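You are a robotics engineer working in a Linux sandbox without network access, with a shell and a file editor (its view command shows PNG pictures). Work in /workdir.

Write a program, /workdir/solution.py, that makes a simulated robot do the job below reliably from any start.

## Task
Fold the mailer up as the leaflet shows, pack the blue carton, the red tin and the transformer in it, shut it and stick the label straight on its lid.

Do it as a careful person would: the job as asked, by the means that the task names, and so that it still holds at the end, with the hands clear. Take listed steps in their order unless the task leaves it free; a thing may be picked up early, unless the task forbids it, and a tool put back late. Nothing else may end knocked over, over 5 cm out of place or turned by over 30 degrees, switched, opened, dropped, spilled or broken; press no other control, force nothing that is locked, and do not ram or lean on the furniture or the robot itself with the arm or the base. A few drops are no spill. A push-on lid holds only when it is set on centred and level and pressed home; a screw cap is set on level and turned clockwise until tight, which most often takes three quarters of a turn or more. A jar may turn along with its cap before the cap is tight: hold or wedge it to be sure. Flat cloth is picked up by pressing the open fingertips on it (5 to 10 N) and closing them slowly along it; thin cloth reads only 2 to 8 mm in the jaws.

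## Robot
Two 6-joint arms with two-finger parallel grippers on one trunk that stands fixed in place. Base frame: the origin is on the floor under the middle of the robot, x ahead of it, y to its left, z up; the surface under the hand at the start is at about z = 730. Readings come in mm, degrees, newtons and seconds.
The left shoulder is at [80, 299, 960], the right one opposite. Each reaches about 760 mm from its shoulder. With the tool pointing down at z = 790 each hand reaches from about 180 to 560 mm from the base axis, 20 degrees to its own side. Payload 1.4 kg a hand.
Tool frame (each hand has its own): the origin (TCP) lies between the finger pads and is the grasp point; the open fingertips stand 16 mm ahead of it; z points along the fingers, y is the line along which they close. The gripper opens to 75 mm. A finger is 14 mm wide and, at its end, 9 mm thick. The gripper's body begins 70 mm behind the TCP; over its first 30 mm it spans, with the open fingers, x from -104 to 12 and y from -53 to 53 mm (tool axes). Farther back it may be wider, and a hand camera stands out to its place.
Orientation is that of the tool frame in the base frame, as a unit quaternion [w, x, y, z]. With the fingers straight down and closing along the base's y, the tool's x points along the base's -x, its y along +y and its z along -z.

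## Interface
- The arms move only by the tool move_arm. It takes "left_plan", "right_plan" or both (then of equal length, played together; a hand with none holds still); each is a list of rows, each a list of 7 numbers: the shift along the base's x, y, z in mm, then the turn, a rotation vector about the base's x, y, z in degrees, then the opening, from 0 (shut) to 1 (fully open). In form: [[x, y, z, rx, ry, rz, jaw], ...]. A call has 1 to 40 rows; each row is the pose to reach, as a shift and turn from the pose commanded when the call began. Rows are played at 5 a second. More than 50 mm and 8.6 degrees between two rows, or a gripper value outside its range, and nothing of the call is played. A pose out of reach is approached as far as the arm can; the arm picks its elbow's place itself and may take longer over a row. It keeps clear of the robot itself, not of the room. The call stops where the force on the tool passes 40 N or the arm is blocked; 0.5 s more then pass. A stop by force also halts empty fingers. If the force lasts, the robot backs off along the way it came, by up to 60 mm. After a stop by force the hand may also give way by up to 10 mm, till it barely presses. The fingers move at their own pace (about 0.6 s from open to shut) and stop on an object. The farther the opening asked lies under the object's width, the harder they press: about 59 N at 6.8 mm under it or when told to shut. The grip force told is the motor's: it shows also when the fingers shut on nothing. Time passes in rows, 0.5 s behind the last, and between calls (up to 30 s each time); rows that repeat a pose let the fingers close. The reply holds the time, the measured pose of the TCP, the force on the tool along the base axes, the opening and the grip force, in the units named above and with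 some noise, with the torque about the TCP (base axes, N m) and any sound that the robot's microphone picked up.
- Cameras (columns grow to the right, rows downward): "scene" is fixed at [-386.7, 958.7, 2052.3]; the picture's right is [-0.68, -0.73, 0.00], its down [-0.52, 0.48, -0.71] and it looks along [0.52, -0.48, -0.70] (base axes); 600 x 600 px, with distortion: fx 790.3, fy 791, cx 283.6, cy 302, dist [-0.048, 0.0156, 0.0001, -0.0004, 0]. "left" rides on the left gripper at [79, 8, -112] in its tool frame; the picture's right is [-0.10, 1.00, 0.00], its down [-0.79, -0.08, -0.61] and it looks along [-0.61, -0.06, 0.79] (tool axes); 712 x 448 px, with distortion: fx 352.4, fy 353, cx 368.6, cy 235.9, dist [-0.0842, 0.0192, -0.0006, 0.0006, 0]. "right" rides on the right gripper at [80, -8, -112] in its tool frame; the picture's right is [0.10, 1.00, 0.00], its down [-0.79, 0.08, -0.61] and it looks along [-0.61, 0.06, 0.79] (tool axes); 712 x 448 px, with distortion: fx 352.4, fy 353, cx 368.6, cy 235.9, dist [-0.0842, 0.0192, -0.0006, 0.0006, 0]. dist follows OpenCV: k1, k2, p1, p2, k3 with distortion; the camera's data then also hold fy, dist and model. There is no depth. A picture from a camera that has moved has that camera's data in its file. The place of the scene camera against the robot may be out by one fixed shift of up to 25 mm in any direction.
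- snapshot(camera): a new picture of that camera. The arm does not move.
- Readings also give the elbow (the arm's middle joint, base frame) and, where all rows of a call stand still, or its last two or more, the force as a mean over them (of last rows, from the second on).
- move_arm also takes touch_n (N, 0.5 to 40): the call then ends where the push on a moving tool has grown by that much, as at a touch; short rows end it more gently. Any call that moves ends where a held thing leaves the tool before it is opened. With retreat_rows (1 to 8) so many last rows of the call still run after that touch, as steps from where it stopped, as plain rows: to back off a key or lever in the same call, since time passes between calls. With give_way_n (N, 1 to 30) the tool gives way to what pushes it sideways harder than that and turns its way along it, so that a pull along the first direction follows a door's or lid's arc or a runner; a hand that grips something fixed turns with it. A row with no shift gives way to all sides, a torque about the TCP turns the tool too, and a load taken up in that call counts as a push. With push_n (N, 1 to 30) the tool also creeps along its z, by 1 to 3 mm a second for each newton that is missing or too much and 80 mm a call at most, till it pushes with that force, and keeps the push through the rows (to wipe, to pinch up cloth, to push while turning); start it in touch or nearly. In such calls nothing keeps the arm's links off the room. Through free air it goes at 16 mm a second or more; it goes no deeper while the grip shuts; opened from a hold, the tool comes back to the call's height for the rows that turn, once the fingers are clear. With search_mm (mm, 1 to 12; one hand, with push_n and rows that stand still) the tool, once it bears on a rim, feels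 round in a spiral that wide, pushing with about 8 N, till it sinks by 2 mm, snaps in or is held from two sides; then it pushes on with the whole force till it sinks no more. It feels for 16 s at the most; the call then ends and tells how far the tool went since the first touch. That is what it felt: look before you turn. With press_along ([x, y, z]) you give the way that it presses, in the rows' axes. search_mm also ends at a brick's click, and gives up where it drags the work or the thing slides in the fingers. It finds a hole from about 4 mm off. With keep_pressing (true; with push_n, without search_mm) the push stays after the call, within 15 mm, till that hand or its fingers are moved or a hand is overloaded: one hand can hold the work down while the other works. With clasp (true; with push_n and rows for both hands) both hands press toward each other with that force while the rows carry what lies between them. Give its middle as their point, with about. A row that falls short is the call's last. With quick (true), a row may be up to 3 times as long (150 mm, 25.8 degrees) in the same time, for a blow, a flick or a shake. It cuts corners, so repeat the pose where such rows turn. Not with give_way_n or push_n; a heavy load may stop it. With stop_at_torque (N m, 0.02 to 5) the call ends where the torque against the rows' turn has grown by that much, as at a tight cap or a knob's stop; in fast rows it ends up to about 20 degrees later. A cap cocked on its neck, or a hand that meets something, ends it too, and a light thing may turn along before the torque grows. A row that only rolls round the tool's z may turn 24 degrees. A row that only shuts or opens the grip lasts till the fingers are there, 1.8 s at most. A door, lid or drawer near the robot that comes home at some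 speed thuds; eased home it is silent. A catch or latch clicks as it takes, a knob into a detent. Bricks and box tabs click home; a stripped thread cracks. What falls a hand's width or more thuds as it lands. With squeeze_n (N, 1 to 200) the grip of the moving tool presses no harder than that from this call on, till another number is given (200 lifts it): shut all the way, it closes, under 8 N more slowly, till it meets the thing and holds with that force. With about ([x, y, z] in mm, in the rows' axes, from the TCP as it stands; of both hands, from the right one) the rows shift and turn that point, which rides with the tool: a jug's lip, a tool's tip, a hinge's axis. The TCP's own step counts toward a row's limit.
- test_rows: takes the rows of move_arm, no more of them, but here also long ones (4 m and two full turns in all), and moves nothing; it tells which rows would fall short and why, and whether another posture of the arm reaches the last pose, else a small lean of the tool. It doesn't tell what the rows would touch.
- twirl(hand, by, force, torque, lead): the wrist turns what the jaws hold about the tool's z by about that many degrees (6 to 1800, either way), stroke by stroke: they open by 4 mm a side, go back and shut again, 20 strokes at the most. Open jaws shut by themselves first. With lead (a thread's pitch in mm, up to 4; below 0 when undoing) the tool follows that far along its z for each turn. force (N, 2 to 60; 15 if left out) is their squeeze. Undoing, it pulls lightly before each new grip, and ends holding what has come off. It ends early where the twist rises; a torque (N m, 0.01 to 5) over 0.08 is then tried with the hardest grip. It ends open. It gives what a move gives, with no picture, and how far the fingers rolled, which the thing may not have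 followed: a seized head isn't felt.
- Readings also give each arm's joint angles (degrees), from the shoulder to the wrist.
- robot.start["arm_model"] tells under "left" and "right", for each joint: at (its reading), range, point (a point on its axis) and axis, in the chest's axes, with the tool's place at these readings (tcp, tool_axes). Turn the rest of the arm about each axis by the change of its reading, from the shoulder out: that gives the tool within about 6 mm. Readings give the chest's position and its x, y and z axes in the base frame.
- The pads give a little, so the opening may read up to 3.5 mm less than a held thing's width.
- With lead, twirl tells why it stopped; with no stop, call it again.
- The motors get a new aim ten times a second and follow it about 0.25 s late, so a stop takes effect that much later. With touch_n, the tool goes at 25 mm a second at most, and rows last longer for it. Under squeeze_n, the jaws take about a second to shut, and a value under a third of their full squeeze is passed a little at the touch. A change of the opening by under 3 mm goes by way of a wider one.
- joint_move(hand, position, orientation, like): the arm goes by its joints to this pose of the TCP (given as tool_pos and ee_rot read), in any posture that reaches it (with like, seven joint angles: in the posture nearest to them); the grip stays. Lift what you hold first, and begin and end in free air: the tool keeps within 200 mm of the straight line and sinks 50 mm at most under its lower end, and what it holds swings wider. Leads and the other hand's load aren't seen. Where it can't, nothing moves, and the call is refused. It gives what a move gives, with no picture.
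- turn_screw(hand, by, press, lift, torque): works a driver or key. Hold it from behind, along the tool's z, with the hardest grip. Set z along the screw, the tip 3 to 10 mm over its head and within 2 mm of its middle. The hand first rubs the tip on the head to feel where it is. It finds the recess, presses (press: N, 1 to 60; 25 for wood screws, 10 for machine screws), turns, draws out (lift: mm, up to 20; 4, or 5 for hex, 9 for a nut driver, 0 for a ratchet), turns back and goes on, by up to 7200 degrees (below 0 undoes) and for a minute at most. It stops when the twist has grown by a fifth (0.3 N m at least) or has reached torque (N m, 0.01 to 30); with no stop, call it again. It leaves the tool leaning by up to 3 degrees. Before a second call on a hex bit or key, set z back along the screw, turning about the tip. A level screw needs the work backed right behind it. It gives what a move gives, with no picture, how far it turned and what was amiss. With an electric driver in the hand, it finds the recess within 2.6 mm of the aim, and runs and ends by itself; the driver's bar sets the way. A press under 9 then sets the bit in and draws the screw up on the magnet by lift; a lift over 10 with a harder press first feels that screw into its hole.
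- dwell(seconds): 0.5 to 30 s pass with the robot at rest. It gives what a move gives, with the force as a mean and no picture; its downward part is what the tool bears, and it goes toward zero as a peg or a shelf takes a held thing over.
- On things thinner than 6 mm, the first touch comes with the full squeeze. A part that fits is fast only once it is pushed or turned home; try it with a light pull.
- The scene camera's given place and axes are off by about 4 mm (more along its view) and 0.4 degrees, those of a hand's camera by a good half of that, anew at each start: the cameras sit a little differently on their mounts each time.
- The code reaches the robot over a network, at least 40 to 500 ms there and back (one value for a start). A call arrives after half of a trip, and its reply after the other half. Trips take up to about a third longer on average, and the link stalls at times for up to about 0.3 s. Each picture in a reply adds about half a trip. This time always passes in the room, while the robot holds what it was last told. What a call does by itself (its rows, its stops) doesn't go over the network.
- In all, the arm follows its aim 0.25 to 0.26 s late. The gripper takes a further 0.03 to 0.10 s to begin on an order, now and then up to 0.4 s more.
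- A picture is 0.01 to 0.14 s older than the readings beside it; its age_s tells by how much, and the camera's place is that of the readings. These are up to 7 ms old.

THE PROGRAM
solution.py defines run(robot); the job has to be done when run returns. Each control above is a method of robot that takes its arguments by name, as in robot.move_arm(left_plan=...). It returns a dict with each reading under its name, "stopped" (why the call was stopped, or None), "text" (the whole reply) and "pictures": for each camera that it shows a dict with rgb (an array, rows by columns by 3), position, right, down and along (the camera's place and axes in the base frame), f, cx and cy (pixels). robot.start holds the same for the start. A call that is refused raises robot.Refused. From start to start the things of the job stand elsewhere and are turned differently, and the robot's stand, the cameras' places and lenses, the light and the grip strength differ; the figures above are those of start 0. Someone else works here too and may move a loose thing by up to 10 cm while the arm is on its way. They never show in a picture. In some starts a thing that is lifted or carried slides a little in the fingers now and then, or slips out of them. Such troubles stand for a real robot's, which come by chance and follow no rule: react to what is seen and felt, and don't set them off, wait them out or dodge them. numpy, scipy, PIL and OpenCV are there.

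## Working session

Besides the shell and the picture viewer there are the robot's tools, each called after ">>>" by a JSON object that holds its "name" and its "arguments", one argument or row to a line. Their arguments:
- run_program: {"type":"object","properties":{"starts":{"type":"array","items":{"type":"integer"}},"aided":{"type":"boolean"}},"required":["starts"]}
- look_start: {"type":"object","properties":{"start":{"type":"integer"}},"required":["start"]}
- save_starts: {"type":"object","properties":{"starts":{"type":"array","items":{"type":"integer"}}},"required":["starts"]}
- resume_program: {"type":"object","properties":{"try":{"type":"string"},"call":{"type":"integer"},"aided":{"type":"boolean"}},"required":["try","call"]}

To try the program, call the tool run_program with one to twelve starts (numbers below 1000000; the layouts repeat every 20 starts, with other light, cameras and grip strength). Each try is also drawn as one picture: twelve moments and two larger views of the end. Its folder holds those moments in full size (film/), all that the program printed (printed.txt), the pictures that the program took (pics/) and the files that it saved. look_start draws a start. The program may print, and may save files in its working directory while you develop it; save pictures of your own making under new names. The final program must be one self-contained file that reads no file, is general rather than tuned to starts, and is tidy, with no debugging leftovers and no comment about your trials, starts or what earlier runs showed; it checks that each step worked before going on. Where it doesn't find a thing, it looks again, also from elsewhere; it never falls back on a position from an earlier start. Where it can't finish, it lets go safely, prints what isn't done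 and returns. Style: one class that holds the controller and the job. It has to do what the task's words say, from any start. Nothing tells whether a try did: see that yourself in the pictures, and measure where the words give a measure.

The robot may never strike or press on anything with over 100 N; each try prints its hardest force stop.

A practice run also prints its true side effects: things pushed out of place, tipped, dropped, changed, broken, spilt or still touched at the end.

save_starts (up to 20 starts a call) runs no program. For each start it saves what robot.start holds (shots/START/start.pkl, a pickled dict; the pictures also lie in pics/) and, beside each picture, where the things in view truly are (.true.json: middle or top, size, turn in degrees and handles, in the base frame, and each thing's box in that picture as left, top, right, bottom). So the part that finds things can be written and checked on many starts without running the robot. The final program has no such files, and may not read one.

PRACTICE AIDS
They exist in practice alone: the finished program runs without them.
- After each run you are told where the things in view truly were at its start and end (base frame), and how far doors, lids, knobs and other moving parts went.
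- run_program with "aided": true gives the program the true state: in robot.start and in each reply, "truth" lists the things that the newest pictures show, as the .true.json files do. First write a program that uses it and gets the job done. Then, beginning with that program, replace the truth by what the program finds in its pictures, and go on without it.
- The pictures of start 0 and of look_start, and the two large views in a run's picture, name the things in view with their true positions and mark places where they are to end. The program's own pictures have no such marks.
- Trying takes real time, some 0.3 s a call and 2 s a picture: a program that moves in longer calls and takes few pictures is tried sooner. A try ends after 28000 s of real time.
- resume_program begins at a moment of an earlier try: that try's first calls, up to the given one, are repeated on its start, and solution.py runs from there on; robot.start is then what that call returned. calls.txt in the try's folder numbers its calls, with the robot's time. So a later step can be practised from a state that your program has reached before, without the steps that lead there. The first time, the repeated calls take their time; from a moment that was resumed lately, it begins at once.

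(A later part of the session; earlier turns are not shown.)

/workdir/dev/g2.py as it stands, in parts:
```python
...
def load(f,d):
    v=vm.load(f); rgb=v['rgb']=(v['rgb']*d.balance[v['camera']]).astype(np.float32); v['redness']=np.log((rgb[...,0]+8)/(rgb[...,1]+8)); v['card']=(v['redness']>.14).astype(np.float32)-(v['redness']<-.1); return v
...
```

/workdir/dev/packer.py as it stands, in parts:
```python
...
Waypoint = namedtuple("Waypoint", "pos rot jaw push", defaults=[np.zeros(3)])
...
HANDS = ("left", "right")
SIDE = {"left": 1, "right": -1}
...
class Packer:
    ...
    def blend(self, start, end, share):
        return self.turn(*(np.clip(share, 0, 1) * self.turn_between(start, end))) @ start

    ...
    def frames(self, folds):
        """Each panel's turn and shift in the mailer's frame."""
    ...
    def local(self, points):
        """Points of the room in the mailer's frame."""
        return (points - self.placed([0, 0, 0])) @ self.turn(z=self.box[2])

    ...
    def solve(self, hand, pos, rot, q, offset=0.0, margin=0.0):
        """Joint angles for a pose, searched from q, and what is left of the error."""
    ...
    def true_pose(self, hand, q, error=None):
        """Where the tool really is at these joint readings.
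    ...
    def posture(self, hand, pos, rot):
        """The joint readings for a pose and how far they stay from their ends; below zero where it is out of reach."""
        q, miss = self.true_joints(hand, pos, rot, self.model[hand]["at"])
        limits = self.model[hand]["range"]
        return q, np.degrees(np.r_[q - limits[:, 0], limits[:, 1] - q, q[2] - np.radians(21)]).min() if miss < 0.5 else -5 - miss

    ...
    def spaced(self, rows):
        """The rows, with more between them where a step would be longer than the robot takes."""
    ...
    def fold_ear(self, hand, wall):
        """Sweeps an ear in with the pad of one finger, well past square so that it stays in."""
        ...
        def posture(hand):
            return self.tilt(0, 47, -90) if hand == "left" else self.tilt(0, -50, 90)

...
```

```bash
cd /workdir; for d in runs/10[4-7]_start*; do echo -n "$d: "; awk '/== step 3/{f=1} /== step 4/{f=0} f' $d/log.txt | grep "fold_ear:17\|fold_ear:21" | head -2 | sed 's/#[0-9]* fold_ear://' | tr '\n' '|' | cut -c1-190;  echo; done; ls runs/107_start28 runs/107_start28/*/ | head -60
```

```text
runs/104_start20: 17 B=62.2 eBR=157 r e(-4,0,-3) F(-2,-3,2) w0.0|21 eBR=89.9 r e(-0,-2,0) F(1,1,-2) w0.0|

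runs/104_start21: 17 B=65.5 eBR=158 r e(-4,0,-2) F(-2,-2,1) w0.1|21 eBR=90.3 r e(0,0,2) F(0,1,-1) w0.1|

runs/104_start23: 17 B=65.2 eBR=157 r e(-3,1,-3) F(-1,-3,1) w0.0|21 eBR=90 r e(1,1,2) F(1,1,-2) w0.0|

runs/104_start26: 17 M(320,63,742) y6 t0 B=77 eBR=26.2 r e(-7,-2,-6) F(0,0,1) w0.0|21 M(321,63,742) y6 t0 r e(-1,1,1) F(-0,1,-3) w0.0|

runs/104_start28: 17 B=66.3 eBR=158 r e(-4,2,-2) F(-1,-2,2) w0.0|21 eBR=90.3 r e(1,1,2) F(-0,0,-3) w0.0|

runs/104_start29: 17 B=67.1 eBR=159 r e(-4,0,-2) F(-2,-2,1) w0.0|21 eBR=90.7 r e(-0,-1,1) F(1,-0,-1) w0.0|

runs/104_start32: 17 B=64.1 eBR=156 r e(-2,2,-2) F(-1,-4,1) w0.0|21 eBR=88.8 r e(-1,-0,1) F(2,2,-1) w0.0|

runs/104_start33: 17 B=66.2 eBR=159 r e(-2,1,-1) F(-2,-3,2) w0.0|21 eBR=91 r e(-1,-0,2) F(-0,0,-3) w0.0|

runs/104_start35: 17 B=66.9 eBR=157 r e(-3,2,-2) F(-1,-2,2) w0.0|21 eBR=89.9 r e(0,-0,1) F(2,0,-2) w0.0|

runs/104_start36: 17 M(331,54,742) y6 t0 wR=-1.4 eBR=26.5 r e(-6,-1,-5) F(-2,-0,1) w0.0|21 r e(-1,0,3) F(-0,0,-2) w0.0|

runs/104_start37: 17 B=65.9 eBR=156 r e(-3,1,-2) F(-2,-2,1) w0.1|21 eBR=89 r e(-1,-0,1) F(2,1,-2) w0.1|

runs/104_start39: 17 B=63.7 eBR=158 r e(-5,0,-2) F(-2,-3,1) w0.1|21 eBR=90.2 r e(-2,-1,2) F(2,1,-2) w0.1|

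runs/105_start20: 
runs/106_start20: 17 B=63.3 eBR=157 r e(-4,1,-3) F(-1,-1,2) w0.0|21 eBR=89.9 r e(0,-2,-0) F(3,2,-2) w0.0|

runs/106_start21: 17 B=64.2 eBR=158 r e(-3,1,-1) F(-2,-3,1) w0.3|21 eBR=90.7 r e(0,1,2) F(1,1,-2) w0.3|

runs/106_start23: 17 B=64.1 eBR=157 r e(-2,0,-2) F(-2,-1,1) w0.2|21 eBR=89.6 r e(1,1,2) F(1,0,-2) w0.2|

runs/106_start24: 17 B=64.4 eBR=157 r e(-4,0,-3) F(-2,-2,2) w0.1|21 eBR=89.9 r e(-2,1,2) F(2,1,-2) w0.1|

runs/106_start25: 17 B=58.7 eBR=155 r e(-2,1,-2) F(-2,-2,1) w0.0|21 eBR=88.2 r e(-2,-0,2) F(2,2,-1) w0.0|

runs/106_start27: 17 B=66.1 eBR=156 r e(-3,1,-2) F(-1,-1,1) w0.3|21 M(324,75,742) y4 t0 eBR=89.5 r e(1,0,1) F(-0,1,-2) w0.3|

runs/106_start28: 17 M(326,66,742) y3 t0 B=67.9 eBR=158 r e(-5,1,-3) F(-1,-1,2) w0.0|21 eBR=90.3 r e(1,2,3) F(-0,-0,-3) w0.0|

runs/106_start29: 17 B=66.5 eBR=160 r e(-4,1,-1) F(-1,-2,2) w0.0|21 eBR=91.6 r e(-1,2,1) F(1,0,-2) w0.0|

runs/106_start33: 17 B=65.9 eBR=158 r e(-2,2,-0) F(-1,-2,1) w0.1|21 M(363,115,742) y3 t0 eBR=90.3 r e(-0,-0,2) F(-1,0,-3) w0.1|

runs/106_start35: 17 B=66 eBR=157 r e(-4,0,-2) F(-2,-2,0) w0.0|21 eBR=90.1 r e(-0,0,1) F(-1,1,-3) w0.0|

runs/106_start37: 17 B=65.2 eBR=155 r e(-2,1,-2) F(-2,-2,2) w0.0|21 eBR=88.8 r e(0,1,-0) F(2,2,-2) w0.0|

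runs/106_start39: 17 B=64.8 eBR=155 r e(-3,0,-2) F(-0,-1,2) w0.0|21 eBR=88.9 r e(-1,-0,2) F(1,1,-0) w0.0|

runs/107_start20: 17 B=62.4 eBR=157 r e(-4,1,-2) F(-3,-3,2) w0.3|21 M(367,177,742) y2 t0 eBR=89.8 r e(-2,-1,0) F(2,2,-1) w0.3|

runs/107_start21: 17 B=64.9 eBR=159 r e(-4,0,-1) F(-1,-2,1) w0.1|21 eBR=90.8 r e(0,0,2) F(2,1,-1) w0.1|

runs/107_start23: 17 B=66.1 eBR=159 r e(-3,0,-2) F(-1,-2,1) w0.0|21 eBR=91 r e(-0,0,2) F(-0,1,-1) w0.0|

runs/107_start24: 17 M(364,167,742) y3 t0 B=63 eBR=156 r e(-5,-0,-4) F(-2,-2,2) w0.1|21 eBR=89.3 r e(-0,0,-0) F(2,1,-2) w0.1|

runs/107_start26: 17 B=63.9 eBR=157 r e(-3,1,-2) F(-1,-3,1) w0.0|21 M(312,56,742) y4 t0 eBR=89.7 r e(-2,1,2) F(0,0,-3) w0.0|

runs/107_start27: 17 B=68.1 eBR=160 r e(-3,1,-1) F(-0,-1,0) w0.2|21 eBR=91.4 r e(0,1,1) F(0,1,-2) w0.2|

runs/107_start28: 17 M(330,69,742) y5 t0 B=76.9 wR=-1.1 eBR=26.5 r e(-5,-1,-4) F(0,0,0) w0.2|21 r e(0,1,1) F(1,1,-3) w0.2|

runs/107_start29: 17 B=66.2 eBR=155 r e(-3,2,-3) F(-2,-2,1) w0.0|21 eBR=88.7 r e(1,-0,-0) F(0,1,-2) w0.0|

runs/107_start33: 17 B=64.6 eBR=157 r e(-2,2,-1) F(-2,-1,1) w0.0|21 eBR=89.9 r e(-0,0,1) F(2,0,-2) w0.0|

runs/107_start36: 17 M(334,51,742) y6 t0 B=77.1 eBR=27 r e(-5,-1,-5) F(-1,-1,0) w0.0|21 r e(-0,0,2) F(0,1,-3) w0.0|

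runs/107_start37: 17 B=64.9 eBR=155 r e(-2,1,-2) F(-2,-3,1) w0.1|21 eBR=88.8 r e(-0,0,1) F(1,1,-1) w0.1|

runs/107_start39: 17 B=65.2 eBR=154 r e(-3,1,-3) F(-2,-4,2) w0.1|21 eBR=88.2 r e(-1,-1,2) F(2,1,-1) w0.1|

runs/107_start28:
calls.txt
film
film.png
log.txt
pics
printed.txt
solution.py
step1.pkl
step2.pkl
step3.pkl
views

runs/107_start28/film/:
00_0s.png
01_16s.png
02_35s.png
03_69s.png
04_90s.png
05_111s.png
06_136s.png
07_163s.png
08_196s.png
09_250s.png
10_301s.png
11_327s.png

runs/107_start28/pics/:
000_left.json
000_left.png
000_right.json
000_right.png
000_scene.json
000_scene.png
004_left.json
004_left.png
006_left.json
006_left.png
008_left.json
008_left.png
011_left.json
011_left.png
013_left.json
013_left.png
015_left.json
015_left.png
018_left.json
018_left.png
020_left.json
020_left.png
022_left.json
022_left.png
024_left.json
024_left.png
027_left.json
027_left.png
029_left.json
029_left.png
031_left.json
031_left.png
```

```bash
cd /workdir; for d in runs/104_start26 runs/104_start36 runs/107_start36 runs/106_start28 runs/107_start26; do echo "$d: "; grep "calibrated\|  fit" $d/log.txt | cut -c1-220; awk '/raise_back:13/{f=1} /slide_out/{f=0} f' $d/log.txt | grep -v "look l\|look r" | cut -c1-200; done
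```

```text
runs/104_start26: 
  fit 14 [0.6 0.7 0.8 0.9 0.9 0.8 0.7 0.6 0.5 0.7 0.6 0.7 0.8 0.7] [-0.2 -0.3 -2.4] [ 0.6  1.  -1.3]
  fit 22 [0.6 0.7 0.8 0.9 0.9 0.8 0.7 0.6 0.5 0.7 0.7 0.9 1.  1.3 0.9 1.  0.7 0.5 0.6 0.8 0.9 0.8] [-0.2 -0.3 -2.4] [-0.5  0.1 -5.1]
  calibrated [328.5  61.1   0.1] offs [12.5  1.1  0.1]
  fit tran [262.6 193.7   5.4] [300.7  -0.6  -1. ] q 0.66 err [11.6 -0.9 -5.6] -1
  fit red  [263.7 269.4   9. ] [ 2.7  0.7 -1.2] q 0.93 err [ 6.   0.9 -1. ] 3
  fit blue [184.4 329.6  11. ] [-7.3  0.   0. ] q 0.79 err [3.6 2.1 0. ] -1
  fit blue [183.4 331.8  11. ] [-6.4  0.   0. ] q 0.82 err [2.5 4.3 0. ] -0
  fit blue [21.4 33.7 13.6] [271.2   0.    0. ] q 0.55 err [ 0.4 -0.2 -0.4] -1
  fit red  [260.6 273.9   9.2] [-3.5  0.6 -1.9] q 0.96 err [ 4.6  3.8 -0.8] -3
  fit red  [ 25.2 -37.8  12.6] [-12.   0.   0.] q 0.80 err [-1.  -0.9 -0.4] -19
  fit tran [263.4 191.1  10.5] [303.9   5.4  -0.7] q 0.70 err [ 7.8 -1.8 -0.5] 2
  fit tran [-26.6 -28.4  13.6] [3.4 0.  0. ] q 0.41 err [-0.2 -2.2 -0.4] 0
  fit labe [ 134.4 -272.    75. ] [-0.1  0.   0. ] q 0.99 err [-0.4 -3.5  0. ] -0
  fit labe [  3.8 -17.8 127. ] [ 1.8  0.  43.6] q 0.87 err [ 2.4 -2.9 -4. ] 1
  fit labe [  1.  -17.3  60. ] [1.1 0.  0. ] q 0.88 err [-0.2 -0.1  1. ] 0
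  fit labe [  1.1 -17.9  60. ] [1.1 0.  0. ] q 0.87 err [ 0.9 -0.6  1. ] 0
#143 raise_back:13 M(316,60,742) y2 t0 B=75.1 eBL=-1.4 l e(-2,1,-1) F(-3,-1,1) w30.2
#144 locate:3 l e(-0,-1,2) F(-1,-0,-1) w74.9 r e(1,1,2) F(3,2,0) w75.2
  located [328.1  62.    2.3] err [-0.4  0.9  0.2] n 310 front 85 back 74 lid 1
== step 3 the right ears call 151 clock 262 real 469
#152 hold_down:8 l e(2,-1,-1) F(-3,2,27) w0.1
#153 fold_ear:15 r e(-1,0,-0) F(2,-0,-0) w70.0
#154 fold_ear:17 M(320,63,742) y6 t0 B=77 eBR=26.2 r e(-7,-2,-6) F(0,0,1) w0.0
#155 fold_ear:21 M(321,63,742) y6 t0 r e(-1,1,1) F(-0,1,-3) w0.0
#156 secure_ear:5 r e(1,1,0) F(1,-1,-0) w74.5
  support -0.16 against {'right back ear': 5}
#160 leave_floor:2 l e(-1,-1,-1) F(3,0,0) w0.1
#161 locate:3 l e(-1,-1,-1) F(-2,-0,-1) w74.9 r e(1,1,0) F(1,0,0) w74.5
  located [332.7  64.3   5.3] err [-0.8  0.2 -0.8] n 309 front 85 back 77 lid 2 right back ear 27
#168 hold_down:8 l e(2,-2,-1) F(-2,2,27) w0.0
#169 fold_ear:15 r e(1,2,1) F(1,0,2) w70.3
#170 fold_ear:17 B=70.3 eBR=159 r e(-4,1,-2) F(-2,-2,2) w0.1
#171 fold_ear:21 eBR=91.1 r e(-1,1,2) F(-1,1,-2) w0.1
#172 secure_ear:5 r e(2,1,0) F(-1,-1,-2) w74.9
  support 0.73 against {'right back ear': 5}
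#176 leave_floor:2 l e(0,1,2) F(-2,-0,-2) w0.0
runs/104_start36: 
  fit 14 [0.8 1.  1.  0.8 1.  0.6 0.6 0.5 0.5 0.6 0.7 0.7 0.8 0.7] [ 0.1 -0.4 -2.7] [-0.5  1.9 -1.2]
  fit 22 [0.8 1.  1.  0.8 1.  0.6 0.5 0.5 0.5 0.6 0.7 0.9 0.7 1.2 0.8 1.1 0.6 0.6 0.5 0.6 0.8 0.8] [ 0.1 -0.4 -2.7] [-0.   0.3 -4.4]
  calibrated [327.   48.   -0.5] offs [-2.  -2.  -0.5]
  fit tran [105.7 309.6  11. ] [333.6   0.    0. ] q 0.56 err [ 4.  -0.6  0. ] 1
  fit red  [254.1 331.1  10. ] [6.3 0.  0. ] q 0.93 err [5.4 0.5 0. ] 14
  fit blue [134.8 191.7  11. ] [95.8  0.   0. ] q 0.83 err [3.6 0.7 0. ] -0
  fit blue [133.4 194.2  11. ] [96.4  0.   0. ] q 0.80 err [2.  3.2 0. ] 0
  fit blue [24.3 33.6 13.6] [180.5   0.    0. ] q 0.69 err [ 0.8  0.4 -0.4] -1
  fit red  [251.1 333.5  10. ] [-10.8   0.    0. ] q 0.88 err [2.7 2.2 0. ] -3
  fit red  [ 25.9 -35.4  12.6] [-1.1  0.   0. ] q 0.81 err [ 1.3  0.9 -0.4] 25
  fit tran [105.5 311.9  11. ] [333.1   0.    0. ] q 0.56 err [3.1 1.1 0. ] 0
  fit tran [-22.9 -29.9  13.6] [4.9 0.  0. ] q 0.40 err [ 0.2 -2.6 -0.4] 3
  fit labe [ 131.3 -281.    75. ] [-0.7  0.   0. ] q 0.99 err [ 0.5 -2.4  0. ] -1
  fit labe [  0.8 -21.2 127.3] [ 0.4  0.  44.3] q 0.86 err [ 3.  -3.3 -4.7] 0
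  fit labe [ -0.5 -15.   60. ] [2. 0. 0.] q 0.87 err [1.  0.8 1. ] 0
  fit labe [ -0.2 -15.   60. ] [2. 0. 0.] q 0.88 err [1.2 0.5 1. ] -0
#135 raise_back:13 M(326,50,742) y3 t0 B=76.7 l e(-0,1,0) F(-2,-1,2) w29.2
#136 locate:3 eBR=-1 l e(-2,-0,1) F(2,-0,0) w74.5 r e(-0,2,1) F(2,1,-0) w75.0
  unsteady locate:5 3
  located [324.8  49.1   2.4] err [ 0.8  1.  -0.1] n 295 front 85 back 76 lid 1
== step 3 the right ears call 145 clock 278 real 515
#146 hold_down:8 l e(3,-1,0) F(-1,2,27) w0.0
#147 fold_ear:15 r e(0,-1,0) F(1,-1,-2) w70.0
#148 fold_ear:17 M(331,54,742) y6 t0 wR=-1.4 eBR=26.5 r e(-6,-1,-5) F(-2,-0,1) w0.0
#149 fold_ear:21 r e(-1,0,3) F(-0,0,-2) w0.0
#150 secure_ear:5 lid=0.9 r e(1,-1,1) F(-1,-1,-2) w74.9
  support -0.46 against {'right back ear': 5}
#154 leave_floor:2 l e(-0,-2,3) F(0,-0,-1) w0.0
#155 locate:3 l e(0,-3,2) F(-2,-0,-2) w75.0 r e(1,-1,1) F(0,-1,-1) w74.9
  located [330.1  52.1   6. ] err [1.1 0.1 0.5] n 305 front 85 back 77 lid 1 right back ear 27
#162 hold_down:8 l e(2,-1,0) F(-1,2,26) w0.0
#163 fold_ear:15 r e(-0,1,2) F(-2,-0,0) w70.2
#164 fold_ear:17 M(332,54,742) y6 t0 B=69.4 eBR=158 r e(-4,1,-2) F(-1,-3,2) w0.0
#165 fold_ear:21 eBR=90.9 r e(-0,1,1) F(-0,1,-2) w0.0
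#166 secure_ear:5 r e(-1,-0,1) F(-0,-0,-2) w74.8
  support 0.68 against {'right back ear': 5}
#170 leave_floor:2 l e(1,-1,2) F(-0,-1,-1) w0.0
runs/107_start36: 
  fit 14 [0.8 0.9 1.2 0.9 1.1 0.5 0.7 0.6 0.5 0.7 0.8 0.7 0.9 0.7] [-0.2 -0.4 -2.8] [-1.   2.  -0.6]
  fit 22 [0.8 0.9 1.2 0.9 1.1 0.4 0.7 0.6 0.5 0.7 0.8 0.7 0.9 1.4 0.9 1.1 0.6 0.5 0.6 0.6 0.8 0.7] [-0.2 -0.4 -2.8] [ 0.2  0.4 -4.9]
  calibrated [327.4  48.2  -0.6] offs [-1.6 -1.8 -0.6]
  fit tran [105.5 311.6  11. ] [-26.8   0.    0. ] q 0.56 err [ 3.8 -0.4  0. ] 0
  fit red  [254.1 329.5  10. ] [12.1  0.   0. ] q 0.94 err [ 5.2 -0.4  0. ] 20
  fit blue [131.6 200.6  11. ] [96.5  0.   0. ] q 0.84 err [3.9 0.2 0. ] -1
  fit blue [128.5 200.1  11. ] [96.2  0.   0. ] q 0.87 err [ 0.9 -0.5  0. ] -1
  fit blue [22.5 31.9 13.6] [92.3  0.   0. ] q 0.66 err [ 1.9 -0.5 -0.4] -2
  fit red  [249. 334.  10.] [11.6  0.   0. ] q 0.89 err [1.5 2.8 0. ] 20
  fit red  [ 28.9 -38.3  12.6] [5.5 0.  0. ] q 0.81 err [ 0.7 -2.2 -0.4] 36
  fit tran [107.5 315.6  11. ] [-26.9   0.    0. ] q 0.56 err [3.  0.9 0. ] 0
  fit tran [-24.2 -31.2  13.6] [5.9 0.  0. ] q 0.42 err [ 0.4 -3.1 -0.4] 2
  fit labe [ 108.  -280.8   75. ] [-0.8  0.   0. ] q 0.99 err [ 0.5 -3.4  0. ] -1
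  fit labe [  2.6 -23.5 125.1] [ 0.7  0.  45.3] q 0.84 err [ 3.2 -3.1 -4.9] -0
  fit labe [ -0.1 -14.9  60. ] [5.4 0.  0. ] q 0.89 err [ 0.7 -1.6  1. ] 0
  fit labe [ -0.2 -14.9  60. ] [5.3 0.  0. ] q 0.87 err [ 1.7 -1.4  1. ] 0
#137 raise_back:13 M(329,48,742) y3 t0 B=75.8 eBL=-1.5 l e(-1,0,-1) F(-3,-1,1) w29.9
#138 locate:3 eBR=-0.9 l e(-1,-1,1) F(2,1,-1) w74.7 r e(0,2,1) F(-0,0,-1) w75.2
  located [328.   46.7   2.4] err [ 0.6  0.5 -0.1] n 284 front 86 back 75 lid 3
== step 3 the right ears call 145 clock 274 real 881
#146 hold_down:8 l e(3,-2,-0) F(-0,1,25) w0.2
#147 fold_ear:15 r e(-0,1,1) F(3,-1,-2) w69.9
#148 fold_ear:17 M(334,51,742) y6 t0 B=77.1 eBR=27 r e(-5,-1,-5) F(-1,-1,0) w0.0
#149 fold_ear:21 r e(-0,0,2) F(0,1,-3) w0.0
#150 secure_ear:5 r e(1,-1,0) F(-1,-0,-0) w75.0
  support -0.15 against {'right back ear': 5}
#154 leave_floor:2 l e(-1,-1,-1) F(1,-1,-2) w0.2
#155 locate:3 l e(0,0,-1) F(-1,0,-1) w74.8 r e(1,-2,0) F(-0,0,1) w75.0
  located [332.5  49.5   5.5] err [0.2 0.3 0.1] n 299 front 86 back 77 lid 2 right back ear 28
#162 hold_down:8 l e(2,-2,-0) F(-1,0,24) w0.3
#163 fold_ear:15 r e(0,2,-1) F(1,-1,-1) w70.1
#164 fold_ear:17 M(335,52,742) y7 t0 B=69.2 eBR=154 r e(-4,1,-3) F(-1,-2,1) w0.0
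#165 fold_ear:21 eBR=88.1 r e(1,1,3) F(-1,1,-1) w0.0
#166 secure_ear:5 r e(1,1,1) F(0,-0,-1) w75.0
  support 0.31 against {'right back ear': 5}
#170 leave_floor:2 l e(0,0,2) F(-2,0,-1) w0.3
runs/106_start28: 
  fit 14 [0.9 0.9 1.  0.6 0.9 0.7 0.5 0.5 0.8 0.7 0.8 0.8 0.8 0.6] [-0.3 -0.4 -2.5] [ 3.5  1.1 -0.1]
  fit 22 [0.9 0.9 1.  0.6 0.9 0.7 0.5 0.5 0.8 0.7 0.8 0.8 0.9 1.3 0.6 0.8 0.4 0.5 0.6 0.6 0.8 0.9] [-0.3 -0.4 -2.5] [ 0.2  0.2 -5.9]
  calibrated [315.3  64.2  -0.2] offs [-8.7 -0.8 -0.2]
  fit tran [123.6 162.3  11. ] [81.2  0.   0. ] q 0.58 err [ 1.9 -0.4  0. ] 0
  fit red  [235.2 176.5   8.5] [ 6.4 -0.9 -1. ] q 0.94 err [ 5.4  1.9 -1.5] -15
  fit blue [ 52.1 294.1  11. ] [90.3  0.   0. ] q 0.76 err [ 2.2 -0.2  0. ] -1
  fit blue [ 50.7 294.1  11. ] [89.7  0.   0. ] q 0.82 err [ 0.7 -0.2  0. ] -1
  fit blue [21.8 31.8 13.6] [90.3  0.   0. ] q 0.64 err [-0.4 -1.1 -0.4] -2
  fit red  [229.7 174.7  10. ] [3.5 0.  0. ] q 0.93 err [-0.1  0.2  0. ] -17
  fit red  [ 28.1 -35.5  12.6] [8.8 0.  0. ] q 0.80 err [ 0.1  0.9 -0.4] -9
  fit tran [124.9 163.7  11. ] [80.9  0.   0. ] q 0.73 err [2.2 0.9 0. ] -0
  fit tran [-22.4 -29.7  13.6] [269.8   0.    0. ] q 0.32 err [-0.7 -2.1 -0.4] -1
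#137 raise_back:13 M(325,66,742) y2 t0 B=74.9 eBL=-1.4 l e(-1,1,-1) F(-2,-1,2) w30.3
#138 locate:3 eBR=-0.9 l e(-0,-1,0) F(2,1,-0) w75.2 r e(-0,1,-0) F(1,0,0) w75.3
  located [316.4  64.9   2.1] err [ 0.1 -0.3  0.2] n 326 front 85 back 74 lid 2
== step 3 the right ears call 145 clock 232 real 430
#146 hold_down:8 l e(3,-3,-0) F(-2,1,26) w0.2
#147 fold_ear:15 r e(-1,1,-1) F(1,0,2) w70.2
#148 fold_ear:17 M(326,66,742) y3 t0 B=67.9 eBR=158 r e(-5,1,-3) F(-1,-1,2) w0.0
#149 fold_ear:21 eBR=90.3 r e(1,2,3) F(-0,-0,-3) w0.0
#150 secure_ear:5 r e(0,-0,1) F(-1,0,-0) w75.0
  support 0.64 against {'right back ear': 5}
#154 leave_floor:2 l e(1,-3,2) F(1,-1,-1) w0.2
runs/107_start26: 
  fit 14 [0.7 1.1 0.9 0.6 0.9 0.6 0.6 0.6 0.5 0.6 0.7 0.7 0.8 0.7] [-0.5 -0.  -2.5] [ 0.9  1.1 -1.9]
  fit 22 [0.7 1.1 0.9 0.6 0.9 0.6 0.6 0.6 0.5 0.6 0.7 0.7 1.  1.3 0.9 1.1 0.6 0.5 0.5 0.7 0.9 0.8] [-0.5 -0.  -2.5] [-0.3  0.2 -5.3]
  calibrated [328.6  61.4   0.1] offs [12.6  1.4  0.1]
  fit tran [269.8 190.4   4.7] [301.1  -0.4  -1.4] q 0.73 err [16.8 -1.2 -6.3] -1
  fit red  [266.1 265.3   8.1] [ 2.1  0.4 -1.3] q 0.93 err [ 6.  -0.5 -1.9] 2
  fit blue [187.3 326.8  11. ] [353.1   0.    0. ] q 0.78 err [3.7 1.6 0. ] -1
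  fit blue [186.2 329.3  11. ] [353.5   0.    0. ] q 0.82 err [2.5 4.1 0. ] -0
  fit blue [20.5 33.8 13.6] [271.4   0.    0. ] q 0.59 err [ 1.  -1.  -0.4] -1
  fit red  [260.2 271.8  10. ] [ 3.3  0.6 -1.7] q 0.96 err [ 3.7  2.9 -0. ] 3
  fit red  [ 24.3 -36.5  12.6] [-7.9  0.   0. ] q 0.80 err [-1.5 -1.9 -0.4] -7
  fit tran [262.  191.3  10.7] [304.1   1.5  -1.1] q 0.73 err [ 7.5 -2.5 -0.3] 2
  fit tran [ 16.5 224.5  11. ] [1.4 0.  0. ] q 0.60 err [2.5 0.3 0. ] 0
  fit tran [ 15.9 225.7  11. ] [0.7 0.  0. ] q 0.59 err [1.9 1.5 0. ] -0
  fit tran [-25.4 -31.7  13.6] [3.5 0.  0. ] q 0.40 err [-0.8 -5.2 -0.4] 0
  fit labe [ 125.7 -281.3   75. ] [-0.2  0.   0. ] q 0.99 err [ 0.  -3.7  0. ] -0
  fit labe [  5.1 -24.9 127.9] [ 1.3  0.  43.4] q 0.86 err [ 1.4 -3.7 -4.1] 0
  fit labe [  0.9 -14.3  60. ] [4.2 0.  0. ] q 0.88 err [ 1.2 -1.   1. ] 0
  fit labe [  0.2 -14.5  60. ] [4.6 0.  0. ] q 0.88 err [ 1.4 -1.4  1. ] 1
#137 raise_back:13 M(312,57,742) y4 t0 B=71 eBL=-1.4 l e(1,1,-2) F(-1,-1,1) w29.8
#138 locate:3 l e(-0,-0,-0) F(1,-0,-0) w74.9 r e(0,1,0) F(-0,1,0) w75.0
  located [324.5  55.8   3.8] err [-0.1 -2.6 -0.3] n 313 front 85 back 71 lid 1
== step 3 the right ears call 145 clock 249 real 829
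#146 hold_down:8 l e(1,-1,-1) F(-2,2,26) w0.0
#147 fold_ear:15 r e(-1,1,0) F(1,-1,-0) w69.8
#148 fold_ear:17 B=63.9 eBR=157 r e(-3,1,-2) F(-1,-3,1) w0.0
#149 fold_ear:21 M(312,56,742) y4 t0 eBR=89.7 r e(-2,1,2) F(0,0,-3) w0.0
#150 secure_ear:5 r e(1,-1,1) F(-1,-0,-1) w74.6
  support 0.80 against {'right back ear': 5}
#154 leave_floor:2 l e(0,-2,2) F(-0,-0,-2) w0.0
```

```bash
cd /workdir; cat dev/wrap.py; cat dev/mk.sh; cat dev/x_all.py; ls dev dev/mj; sed -n 140,200p runs/107_start28/calls.txt | cut -c1-150 | head -30
```

```text
# ======== development wrapper
import pickle, os, sys, time, traceback
np.set_printoptions(precision=1, suppress=True, linewidth=170)
SHORT = {'front wall':'F','back wall':'B','lid':'lid','tuck flap':'flap','left lid wing':'wL','right lid wing':'wR',
 'left front ear':'eFL','right front ear':'eFR','left back ear':'eBL','right back ear':'eBR',
 'left outer wall':'oL','left wall top':'tL','left inner wall':'iL','right outer wall':'oR','right wall top':'tR','right inner wall':'iR'}
SHORT = {'mailer '+k:v for k,v in SHORT.items()}
class Count:
    def __init__(s, r): s.r = r; s.n = 0; s.start = r.start; s.Refused = r.Refused; s.T={}; s.now={}; s.note(r.start)
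    def note(s,r):
        s.now={t['name']:t for t in r.get('truth',[])}; s.T.update(s.now)
    def __getattr__(s, k):
        f = getattr(s.r, k)
        def g(**kw):
            s.n += 1
            r = f(**kw); s.note(r)
            if k != 'snapshot':
                extra = [l for l in r['text'].split('\n') if l and not l.startswith(('clock', 'left_', 'right_', 'chest', 'left joints', 'right joints', 'stops so far')) and 'stops so far' not in l]
                if extra: log('   ! #%d' % s.n, ' | '.join(extra).replace('hand out of reach, approached as far as the arm can','SHORT').replace('; the commanded pose is now the measured one','')[:220])
            return r
        return g
LOG=[None]
def log(*a):
    if LOG[0] is None: LOG[0]=open('log.txt','w')
    print(*a,file=LOG[0],flush=True)
def caller():
    f=sys._getframe(2)
    while f.f_code.co_name in('go','both','reach','move','settle','<lambda>','wait','look','<listcomp>','travel','peek'): f=f.f_back
    return '%s:%d'%(f.f_code.co_name,f.f_lineno-f.f_code.co_firstlineno)
class Dev(Packer):
    def __init__(s,robot,path=None):
        c=Count(robot)
        if path: c.start={**c.start,'pictures':{h:{'rgb':np.ones((9,9,3))+np.arange(9)[:,None,None]} for h in HANDS}}
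        super().__init__(c); s.seen={}; s.offs=np.zeros(3); s.lastm=None; s.k=0
        if path:
            s.__dict__.update(pickle.load(open(path,'rb'))); s.robot.n=s.ncalls; s.robot.T={**s.T,**s.robot.T}
            s.goal={h:g and Waypoint(*g) for h,g in s.goal.items()}
    def save(s):
        s.wait(.5); s.ncalls=s.robot.n; s.T=s.robot.T; s.clock=s.state['clock']
        D={k:v for k,v in s.__dict__.items() if k not in('robot','state','marks')}; D['goal']={h:g and tuple(g) for h,g in s.goal.items()}
        pickle.dump(D,open('step%d.pkl'%s.k,'wb'))
    def true_box(s):
        m=s.robot.T.get('mailer'); return np.array([*m['centre'][:2],m['yaw']+90.])+s.offs if m else None
    def status(s,tag,hands=()):
        T=s.robot.now; t='#%d %s'%(s.robot.n,tag)
        if 'mailer' in T:
            m=(*np.array(T['mailer']['centre']).astype(int).tolist(),T['mailer']['yaw']+90,T['mailer']['tilt'])
            if m!=s.lastm: t+=' M(%d,%d,%d) y%g t%g'%m
            s.lastm=m
        for k,v in SHORT.items():
            if k in T and abs(T[k]['now']-s.seen.get(v,0))>=.9: s.seen[v]=T[k]['now']; t+=' %s=%.3g'%(v,T[k]['now'])
        for k in (*GOODS,'label'):
            if k in T:
                c=(*np.array(T[k]['centre']).astype(int).tolist(),T[k]['yaw'],T[k]['tilt'])
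                if k in s.seen and np.abs(np.subtract(c,s.seen[k])).max()>1: t+=' %s(%d,%d,%d y%d t%d)'%(k[:4],*c)
                s.seen[k]=c
        for h in hands:
            g=s.goal[h]; p,R=s.pose(h); e=(g.pos+16*g.rot[:,2]-p-16*R[:,2])@s.turn(z=s.box[2]) if g else np.zeros(3)
            t+=' %s e(%.0f,%.0f,%.0f) F(%.0f,%.0f,%.0f) w%.1f'%(h[0],*e,*s.state[h+'_wrist_force'],s.width(h))
        log(t)
    def move(s,paths,**o):
        c=caller()
        try: super().move(paths,**o)
        finally:
            if c[:5]!='study': s.status(c,paths)
    def wait(s,seconds):
        c=caller(); super().wait(seconds)
        if seconds>.5: s.status(c)
    def look(s,cam):
        c=caller(); n=s.robot.n; v=super().look(cam)
        if s.robot.n>n+3: log('  unsteady',c,(s.robot.n-n+1)//2)
        if c[:5]!='study' or getattr(s,'keep_all',0):
            D={k:x for k,x in v.items() if k not in('redness','warmth','card','blue','red','yellow','grey','white')}; D['rgb']=np.clip(v['rgb'],0,255).astype(np.uint8)
            D.update(truth=s.robot.now,T=dict(s.robot.T),box=s.box,folds=dict(s.folds),offs=s.offs,caller=c,home=s.home)
            os.makedirs('views',exist_ok=True); pickle.dump(D,open('views/%03d_%s.pkl'%(s.robot.n,cam),'wb'))
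            s.status('look '+cam)
        return v
    def fit_arms(s,views):
        r=super().fit_arms(views)
        if len(views)>12: log('  fit',len(views),r,s.error['left'][18:],s.error['right'][18:])
        return r
    def calibrate(s):
        super().calibrate(); t=s.true_box()
        if t is not None: s.offs=s.box-t; log('  calibrated',s.box,'offs',s.offs)
    def fit_mailer(s,views,box,loose):
        b,f,n=super().fit_mailer(views,box,loose); t=s.true_box()
        log('  located',b,'err',None if t is None else b-t,'n',n,' '.join('%s %.0f'%(k,f[k]) for k in loose))
        return b,f,n
    def support(s,views,folds,rather_than):
        v=super().support(views,folds,rather_than); log('  support %.2f against'%v,rather_than); return v
    def fit_thing(s,views,parts,pose,*a,**k):
        x,q=super().fit_thing(views,parts,pose,*a,**k); name=next((n for n,g in GOODS.items() if g.parts is parts),'label'); t=s.robot.T.get(name)
        log('  fit',name[:4],s.local(x[:3]),x[3:],'q %.2f'%q,*(('err',x[:3]-t['centre']-[*s.offs[:2],0],'%.0f'%((x[3]-t['yaw']+45)%90-45)) if t else ()))
        return x,q
    def see_bench(s,v): super().see_bench(v); log('  bench',s.bench,'abs %.0f'%(s.bench+s.home[1]-s.offs[1]))
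    def best(s,ch,f,enough=4.):
        ch=list(ch); r,c=Packer.best(ch,f,enough); who=sys._getframe(1).f_code.co_name; i=[x is c for x in ch].index(True)
        if who=='pick': log('  grasp h%d p%d%s r%.0f #%d'%((np.degrees(np.arctan2(c[0][1,0],c[0][0,0]))+s.goods[sys._getframe(1).f_locals['name']][3]+180)%360-180,c[1],' roll'*(c[4]>1),r,i))
        elif r<enough or who=='travel' and i>0: log('  %s #%d r%.0f'%(who,i,r))
        return r,c
    def work(s,last=99):
        steps=s.steps()
        while s.k<min(last,len(steps)):
            log('== step',s.k,steps[s.k][0],'call',s.robot.n,'clock %.0f'%s.state['clock'],'real %.0f'%(time.time()-T0))
            steps[s.k][1](); s.k+=1; s.save()
        if s.k==len(steps): s.both(lambda h:[s.parked(h)]); log('DONE clock',s.state['clock'])
T0=time.time()
def run(robot):
    try: main(robot)
    except Exception as e:
        log('FAILED',repr(e),' < '.join('%s:%d'%(f.name,f.lineno) for f in traceback.extract_tb(e.__traceback__)[::-1][:6]))
        if not isinstance(e,Packer.Failed): log(traceback.format_exc()[-600:])
        for c in('scene',*HANDS): robot.snapshot(camera=c)
    log('real %.0f s'%(time.time()-T0))
#!/bin/bash
# mk.sh [experiment files]: builds solution.py from src/ (+ dev wrapper when files are given)
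cd /workdir; cat src/[a-e]_*.py > dev/packer.py
if [ $# -gt 0 ]; then cat dev/packer.py dev/wrap.py "$@" > solution.py; else cp dev/packer.py solution.py; fi; python3 -m py_compile solution.py
def main(robot):
    Dev(robot).work()
dev:
__pycache__
base.py
build.sh
cal2.py
core.py
devkit.py
devkit_last.py
devkit_old.py
dry.py
e1.py
e10.py
e11.py
e12.py
e13.py
e14.py
e15.py
e16.py
e17.py
e18.py
e19.py
e2.py
e20.py
e21.py
e22.py
e23.py
e24.py
e25.py
e26.py
e3.py
e4.py
e5.py
e6.py
e7.py
e8.py
e9.py
ed.py
g1.py
g2.py
g3.py
g4.py
g5.py
geo.py
kin.py
l1.py
l2.py
last.sh
mj
mk.sh
mont.py
o1.py
off.py
offl.py
p1.py
p10.py
p11.py
p12.py
p13.py
p14.py
p15.py
p16.py
p17.py
p18.py
p2.py
p3.py
p4.py
p5.py
p6.py
p7.py
p8.py
p9.py
packer.py
pics.sh
plan.py
q27.py
q39.py
res.sh
src_092
src_097
src_102
src_104
src_106
src_107
tri.py
truthy.py
vis.py
vm.py
wrap.py
x_1.py
x_all.py
x_cal.py
x_data.py
x_fold.py
x_lid.py
x_multi.py
x_res.py

dev/mj:
mc.py
sim.py
t1.py
t2.py
t3.py
t4.py
t5.py
140 230.4 s snapshot
141 231.5 s dwell
142 231.5 s snapshot
143 231.6 s snapshot
144 232.9 s dwell
145 232.9 s snapshot
146 235.0 s dwell
147 239.5 s move_arm
148 242.6 s move_arm
149 250.1 s move_arm
150 252.9 s move_arm
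151 254.8 s move_arm
152 254.8 s snapshot
153 255.9 s dwell
154 256.0 s snapshot
155 258.9 s move_arm
156 260.4 s move_arm
157 260.4 s snapshot
158 261.5 s dwell
159 261.6 s snapshot
160 261.7 s snapshot
161 262.8 s dwell
162 262.9 s snapshot
163 268.7 s move_arm
164 271.8 s move_arm
165 279.3 s move_arm
166 282.2 s move_arm
167 284.0 s move_arm
168 284.1 s snapshot
169 285.2 s dwell
```

```bash
cd /workdir; cat dev/q39.py; sed -n 1,80p dev/dry.py
```

```text
import sys,pickle; sys.path.insert(0,'/workdir/dev')
from packer import *
np.set_printoptions(precision=1,suppress=True,linewidth=170)
class Fake:
    Refused=KeyError
    def __init__(s,n): s.start=pickle.load(open(f'/workdir/shots/{n}/start.pkl','rb'))
class Q(Packer):
    def __init__(s,n,path):
        super().__init__(Fake(n)); D=pickle.load(open(path,'rb')); s.__dict__.update(D)
        s.goal={h:g and Waypoint(*g) for h,g in s.goal.items()}
        s.q={h:s.posture(h,*s.goal[h][:2])[0] for h in HANDS}
    def joints(s,h): return s.q[h]
    def settle(s,h,g,**k): s.go(h,[g])
    def play(s,rows,**o):
        n=len(rows); rows=s.spaced(rows); print('call',n,len(rows))
        for r in rows:
            for h,w in r.items():
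                s.command[h]=w[:2]; s.jaw[h]=w.jaw; s.q[h]=s.solve(h,w.pos,w.rot,s.q[h])[0]; print('  ',np.degrees(s.q[h]),w.pos)
q=Q(19,sys.argv[1]); print(q.box,q.folds['lid'],q.folds['back'],np.degrees(q.model['right']['range']).T); q.carry_lid()
"""dry run: a perfect robot with real calibration errors, checks reach and clearances of all rows"""
import sys,pickle,json,glob,os; sys.path.insert(0,'/workdir/dev')
from packer import *
import packer
np.set_printoptions(precision=1,suppress=True,linewidth=170)
class Fake:
    Refused=KeyError
    def __init__(s,n): s.start=pickle.load(open(f'/workdir/shots/{n}/start.pkl','rb'))
CAL={int(f.split('start')[1].split('/')[0]):f for f in sorted(glob.glob('/workdir/runs/*/step1.pkl')) if np.any(pickle.load(open(f,'rb'))['offs'])}
class Dry(Packer):
    def __init__(s,n,cal=None):
        super().__init__(Fake(n)); s.T={}; s.offs=np.zeros(3)
        for f in glob.glob(f'/workdir/shots/{n}/pics/*.true.json'):
            for t in json.load(open(f))['things']: s.T[t['name']]=t
        if cal is not None: D=pickle.load(open(CAL[cal],'rb')); s.error=D['error']; s.offs=D['offs']
        m=s.T['mailer']; s.box=np.array([*m['centre'][:2],m['yaw']+90.])+s.offs; s.home=s.box.copy(); s.state=dict(s.state); s.rows=[]; s.t=0; s.w=45; s.packed={}; s.notes=[]; s.edge=np.ceil((m['centre'][1]+374)/50)*50
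        s.q={h:Packer.joints(s,h) for h in HANDS}
    def joints(s,h): return s.q[h]
    def calibrate(s): s.both(lambda h:[s.parked(h)]); s.rows=[]
    def check(s,*a): pass
    def wait(s,t): s.t+=t
    def look(s,c): return None
    def support(s,*a): return 1
    def fit_mailer(s,v,b,l): return s.box,s.folds,999
    def follow(s,h): pass
    def overshoot(s,h): return np.zeros(3)
    def resync(s): pass
    def bend_flap(s): super().bend_flap(); s.folds['flap']=68; return True
    def look(s,c): return {}
    def has_card(s,h): return True
    def hold_down(s,h,*a,**k): s.state[h+'_wrist_force']=[0,0,22]; super().hold_down(h,*a,**k)
    def feel_board(s,h,f,o): s.go(h,[f(0)]); return 0
    def width(s,h): return s.w
    def braced(s,h,q,push): return q
    def true_joints(s,h,pos,rot,q):
        q,m=super().true_joints(h,pos,rot,q); s.miss=max(getattr(s,'miss',0),m); return q,m
    def move(s,*a,**k): s.miss=0; super().move(*a,**k)
    def tp(s,name):
        if name in s.packed: return s.packed[name]
        t=s.T[name]; return np.r_[np.array(t['centre'])+[*s.offs[:2],0],t['yaw'],0,t['tilt']]
    def spot(s,v,c,z,near,reach): return np.r_[s.tp({'b':'blue carton','r':'red tin','y':'transformer','w':'label'}[c[0]])[:2],z]
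    def fit_good(s,name,*a,**k): return s.goods[name] if getattr(s,'stowing',0) else s.tp(name)
    def grasps(s,name): s.G=super().grasps(name); return s.G
    def best(s,ch,f,enough=4.):
        ch=list(ch); r,c=Packer.best(ch,f,enough); who=sys._getframe(1).f_code.co_name; i=[x is c for x in ch].index(True)
        if who=='pick': s.w=c[2]; s.note='h%d p%d%s r%.0f #%d'%((np.degrees(np.arctan2(c[0][1,0],c[0][0,0]))+s.goods[sys._getframe(1).f_locals['name']][3]+180)%360-180,c[1],' roll'*(c[4]>1),r,i)
        elif r<enough or who=='travel' and i>4: s.notes.append('%s<%s#%d r%.0f'%(who,sys._getframe(2).f_code.co_name,i,r))
        return r,c
    def stow(s,name,*a): s.notes.append(name[:3]+' '+s.note); s.stowing=1; r=super().stow(name,*a); s.stowing=0; s.packed[name]=s.goods[name]; return r
    def see_bench(s,v): s.bench=s.edge-s.home[1]+s.offs[1]
    def see_lid(s): return s.locate()
    def label_on_lid(s,v): return True
    def fit_thing(s,v,parts,pose,*a,**k): return (np.r_[s.tp('label')[:3],s.T['label']['yaw']+90,0,0] if pose[5]==0 else pose),1
    def play(s,rows,**o):
        f=sys._getframe(2)
        while f.f_code.co_name in('go','both','reach','move','settle','<lambda>'): f=f.f_back
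        tag='%s:%d'%(f.f_code.co_name,f.f_lineno-f.f_code.co_firstlineno)
        rows=s.spaced(rows); s.t+=.2*len(rows)+.7
        for r in rows:
            for h,w in r.items(): s.command[h]=w[:2]; s.jaw[h]=w.jaw; s.q[h]=s.solve(h,w.pos,w.rot,s.q[h])[0]
            s.rows.append((tag,list(r),{h:(*s.command[h],s.jaw[h]) for h in HANDS},s.box.copy(),dict(s.folds),s.miss,{h:s.q[h] for h in HANDS},{h:s.true_pose(h,s.q[h]) for h in HANDS}))
import plan
def spheres(d,h,which):
    M=d.home[:2]; o=np.array([*M,741.]); k=2 if which=='nom' else 7
    pos=np.array([r[k][h][0] for r in d.rows])-o; R=np.array([r[k][h][1] for r in d.rows]); jw=np.array([r[2][h][2] for r in d.rows])
    A,L,_,_=plan.arm(h,M,pos,R,0); B=plan.arm(h,M,pos,R,1)[0]
    return A+(B-A)*jw[:,None,None]/75,L
LIM=dict(joint=2.5,shelf=10,feeder=3,bench=3,leaflet=5,arm=8,miss=-3,board=3)
def audit(d,lim=LIM,self_by='nom'):
    M=d.home[:2]; S={}; out={}; rows=d.rows
    for h in HANDS:
        s_,L=spheres(d,h,'true'); n_=S[h]=spheres(d,h,'nom')[0] if self_by=='nom' else s_-[*d.offs[:2],0,0]; tip=np.char.startswith(L,'tip')|np.char.startswith(L,'fin')
        q=np.array([r[6][h] for r in rows]); lm=d.model[h]['range']
        m=lambda D:(D.min(1),L[D.argmin(1)]); nn=['']*len(rows)
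        J=np.degrees(np.minimum(q-lm[:,0],lm[:,1]-q))
        out[h]=dict(joint=(J.min(1),J.argmin(1)),shelf=m(plan.boxd(n_,[-500,-900,49],[165-M[0],900,134])+5),
          feeder=m(plan.boxd(s_,[146,-335,0],[266,-215,75])+99*tip),bench=m(np.minimum(plan.boxd(s_,[-500,d.edge-M[1]+d.offs[1],86],[325,900,123]),plan.boxd(s_,[-400,d.edge-M[1]+109,0],[300,900,450]))),
          leaflet=m(np.where(s_[...,1]<130,(300-s_[...,0])*plan.c(35)+(s_[...,2]+11)*plan.s(35)-s_[...,3],99)),board=m(s_[...,2]-s_[...,3]+99*tip),miss=(-np.array([r[5] for r in rows]),nn))
    v=[];l=[]
    for a,b in zip(S['left'],S['right']):
```

```bash
cd /workdir; dev/mk.sh; cat > dev/q28.py <<'E'
import sys,pickle; sys.path.insert(0,'/workdir/dev')
from packer import *
np.set_printoptions(precision=1,suppress=True,linewidth=170)
class Fake:
    Refused=KeyError
    def __init__(s,n): s.start=pickle.load(open(f'/workdir/shots/{n}/start.pkl','rb'))
class Q(Packer):
    def __init__(s,n,path):
        super().__init__(Fake(n)); D=pickle.load(open(path,'rb')); s.__dict__.update(D)
        s.goal={h:g and Waypoint(*g) for h,g in s.goal.items()}
        s.q={h:s.posture(h,*s.goal[h][:2])[0] for h in HANDS}; s.calls=[]
    def joints(s,h): return s.q[h]
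    def braced(s,h,q,p): return q
    def play(s,rows,**o):
        rows=s.spaced(rows); c=[]
        for r in rows:
            for h,w in r.items():
                s.command[h]=w[:2]; s.jaw[h]=w.jaw; s.q[h]=s.solve(h,w.pos,w.rot,s.q[h])[0]; c.append((*s.true_pose(h,s.q[h]),w.jaw))
        s.calls.append(c)
def sim(q,prev,rows,delay):
    rows=[prev]+rows; out=[]; jaw=prev[2]
    for t in np.arange(0,.2*len(rows),.02):
        u=np.clip((t-.25)/.2,0,len(rows)-1.001); k=int(u); f=u-k
        pos=rows[k][0]*(1-f)+rows[k+1][0]*f; rot=q.blend(rows[k][1],rows[k+1][1],f)
        tj=t-delay; want=rows[min(len(rows)-1,int(tj/.2)+1)][2] if tj>0 else prev[2]
        jaw+=np.clip(want-jaw,-2.5,2.5); out.append((t,pos,rot,jaw))
    return out
if __name__=='__main__':
  for hand,wall,step in(('right','back',3),('right','front',4),('left','back',5),('left','front',5)):
    for delay in(.03,.1,.5):
        q=Q(8,f'runs/106_start28/step{step}.pkl'); q.fold_ear(hand,wall); ear=f'{hand} {wall} ear'; end=1 if wall=='back' else -1; side=SIDE[hand]
        R,sh=q.frames({**q.folds,ear:0})[ear]; res=[]
        for t,pos,rot,jaw in sim(q,q.calls[0][-1],q.calls[1],delay):
            p=(q.local(pos+rot@[0,-end*(jaw/2+3.75),14])-sh)@R; o=(q.local(pos+rot@[0,end*(jaw/2),14])-sh)@R
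            u,v=side*p[1]-90,p[2]-1.3; r=np.sqrt(u*u+v*v-5.8**2); a=np.degrees(np.arctan2(v,u)+np.arcsin(5.8/np.hypot(u,v)))
            res.append((a,r+90,jaw))
        res=np.array(res); print(ear,delay,' '.join('%d:%.0f/%.0f'%(a,res[np.abs(res[:,0]-a)<7.5,1].max(),res[np.abs(res[:,0]-a)<7.5,2].min()) for a in range(0,150,15)))
E
python3 dev/q28.py
```

```text
right back ear 0.03 0:136/70 15:136/63 30:137/50 45:140/35 60:142/20 75:142/10 90:140/1 105:140/0 120:136/0 135:136/0
right back ear 0.1 0:136/70 15:136/63 30:137/50 45:140/35 60:141/20 75:141/10 90:139/1 105:139/0 120:136/0 135:136/0
right back ear 0.5 0:136/70 15:136/70 30:136/63 45:134/48 60:136/32 75:137/20 90:137/10 105:135/9 120:136/1 135:136/0
right front ear 0.03 0:136/34 15:137/29 30:138/21 45:138/20 60:139/14 75:139/9 90:140/1 105:140/0 120:136/0 135:136/0
right front ear 0.1 0:136/34 15:136/31 30:137/26 45:138/20 60:139/14 75:138/10 90:140/1 105:140/0 120:136/0 135:136/0
right front ear 0.5 0:136/34 15:136/34 30:136/31 45:135/26 60:136/20 75:136/14 90:136/10 105:135/9 120:136/1 135:136/0
left back ear 0.03 0:136/50 15:137/45 30:139/34 45:141/27 60:141/17 75:141/9 90:140/1 105:140/0 120:136/0 135:136/0
left back ear 0.1 0:136/50 15:137/45 30:138/37 45:140/27 60:141/17 75:140/10 90:140/1 105:140/0 120:136/0 135:136/0
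left back ear 0.5 0:136/50 15:136/50 30:135/45 45:135/37 60:137/27 75:137/17 90:137/10 105:135/9 120:136/1 135:136/0
left front ear 0.03 0:136/34 15:136/31 30:137/24 45:139/14 60:140/10 75:139/9 90:140/1 105:140/0 120:136/0 135:136/0
left front ear 0.1 0:136/34 15:136/31 30:137/26 45:138/20 60:138/12 75:139/9 90:140/1 105:140/0 120:136/0 135:136/0
left front ear 0.5 0:136/34 15:136/34 30:136/31 45:135/26 60:135/20 75:134/15 90:136/10 105:135/9 120:136/1 135:136/0
```

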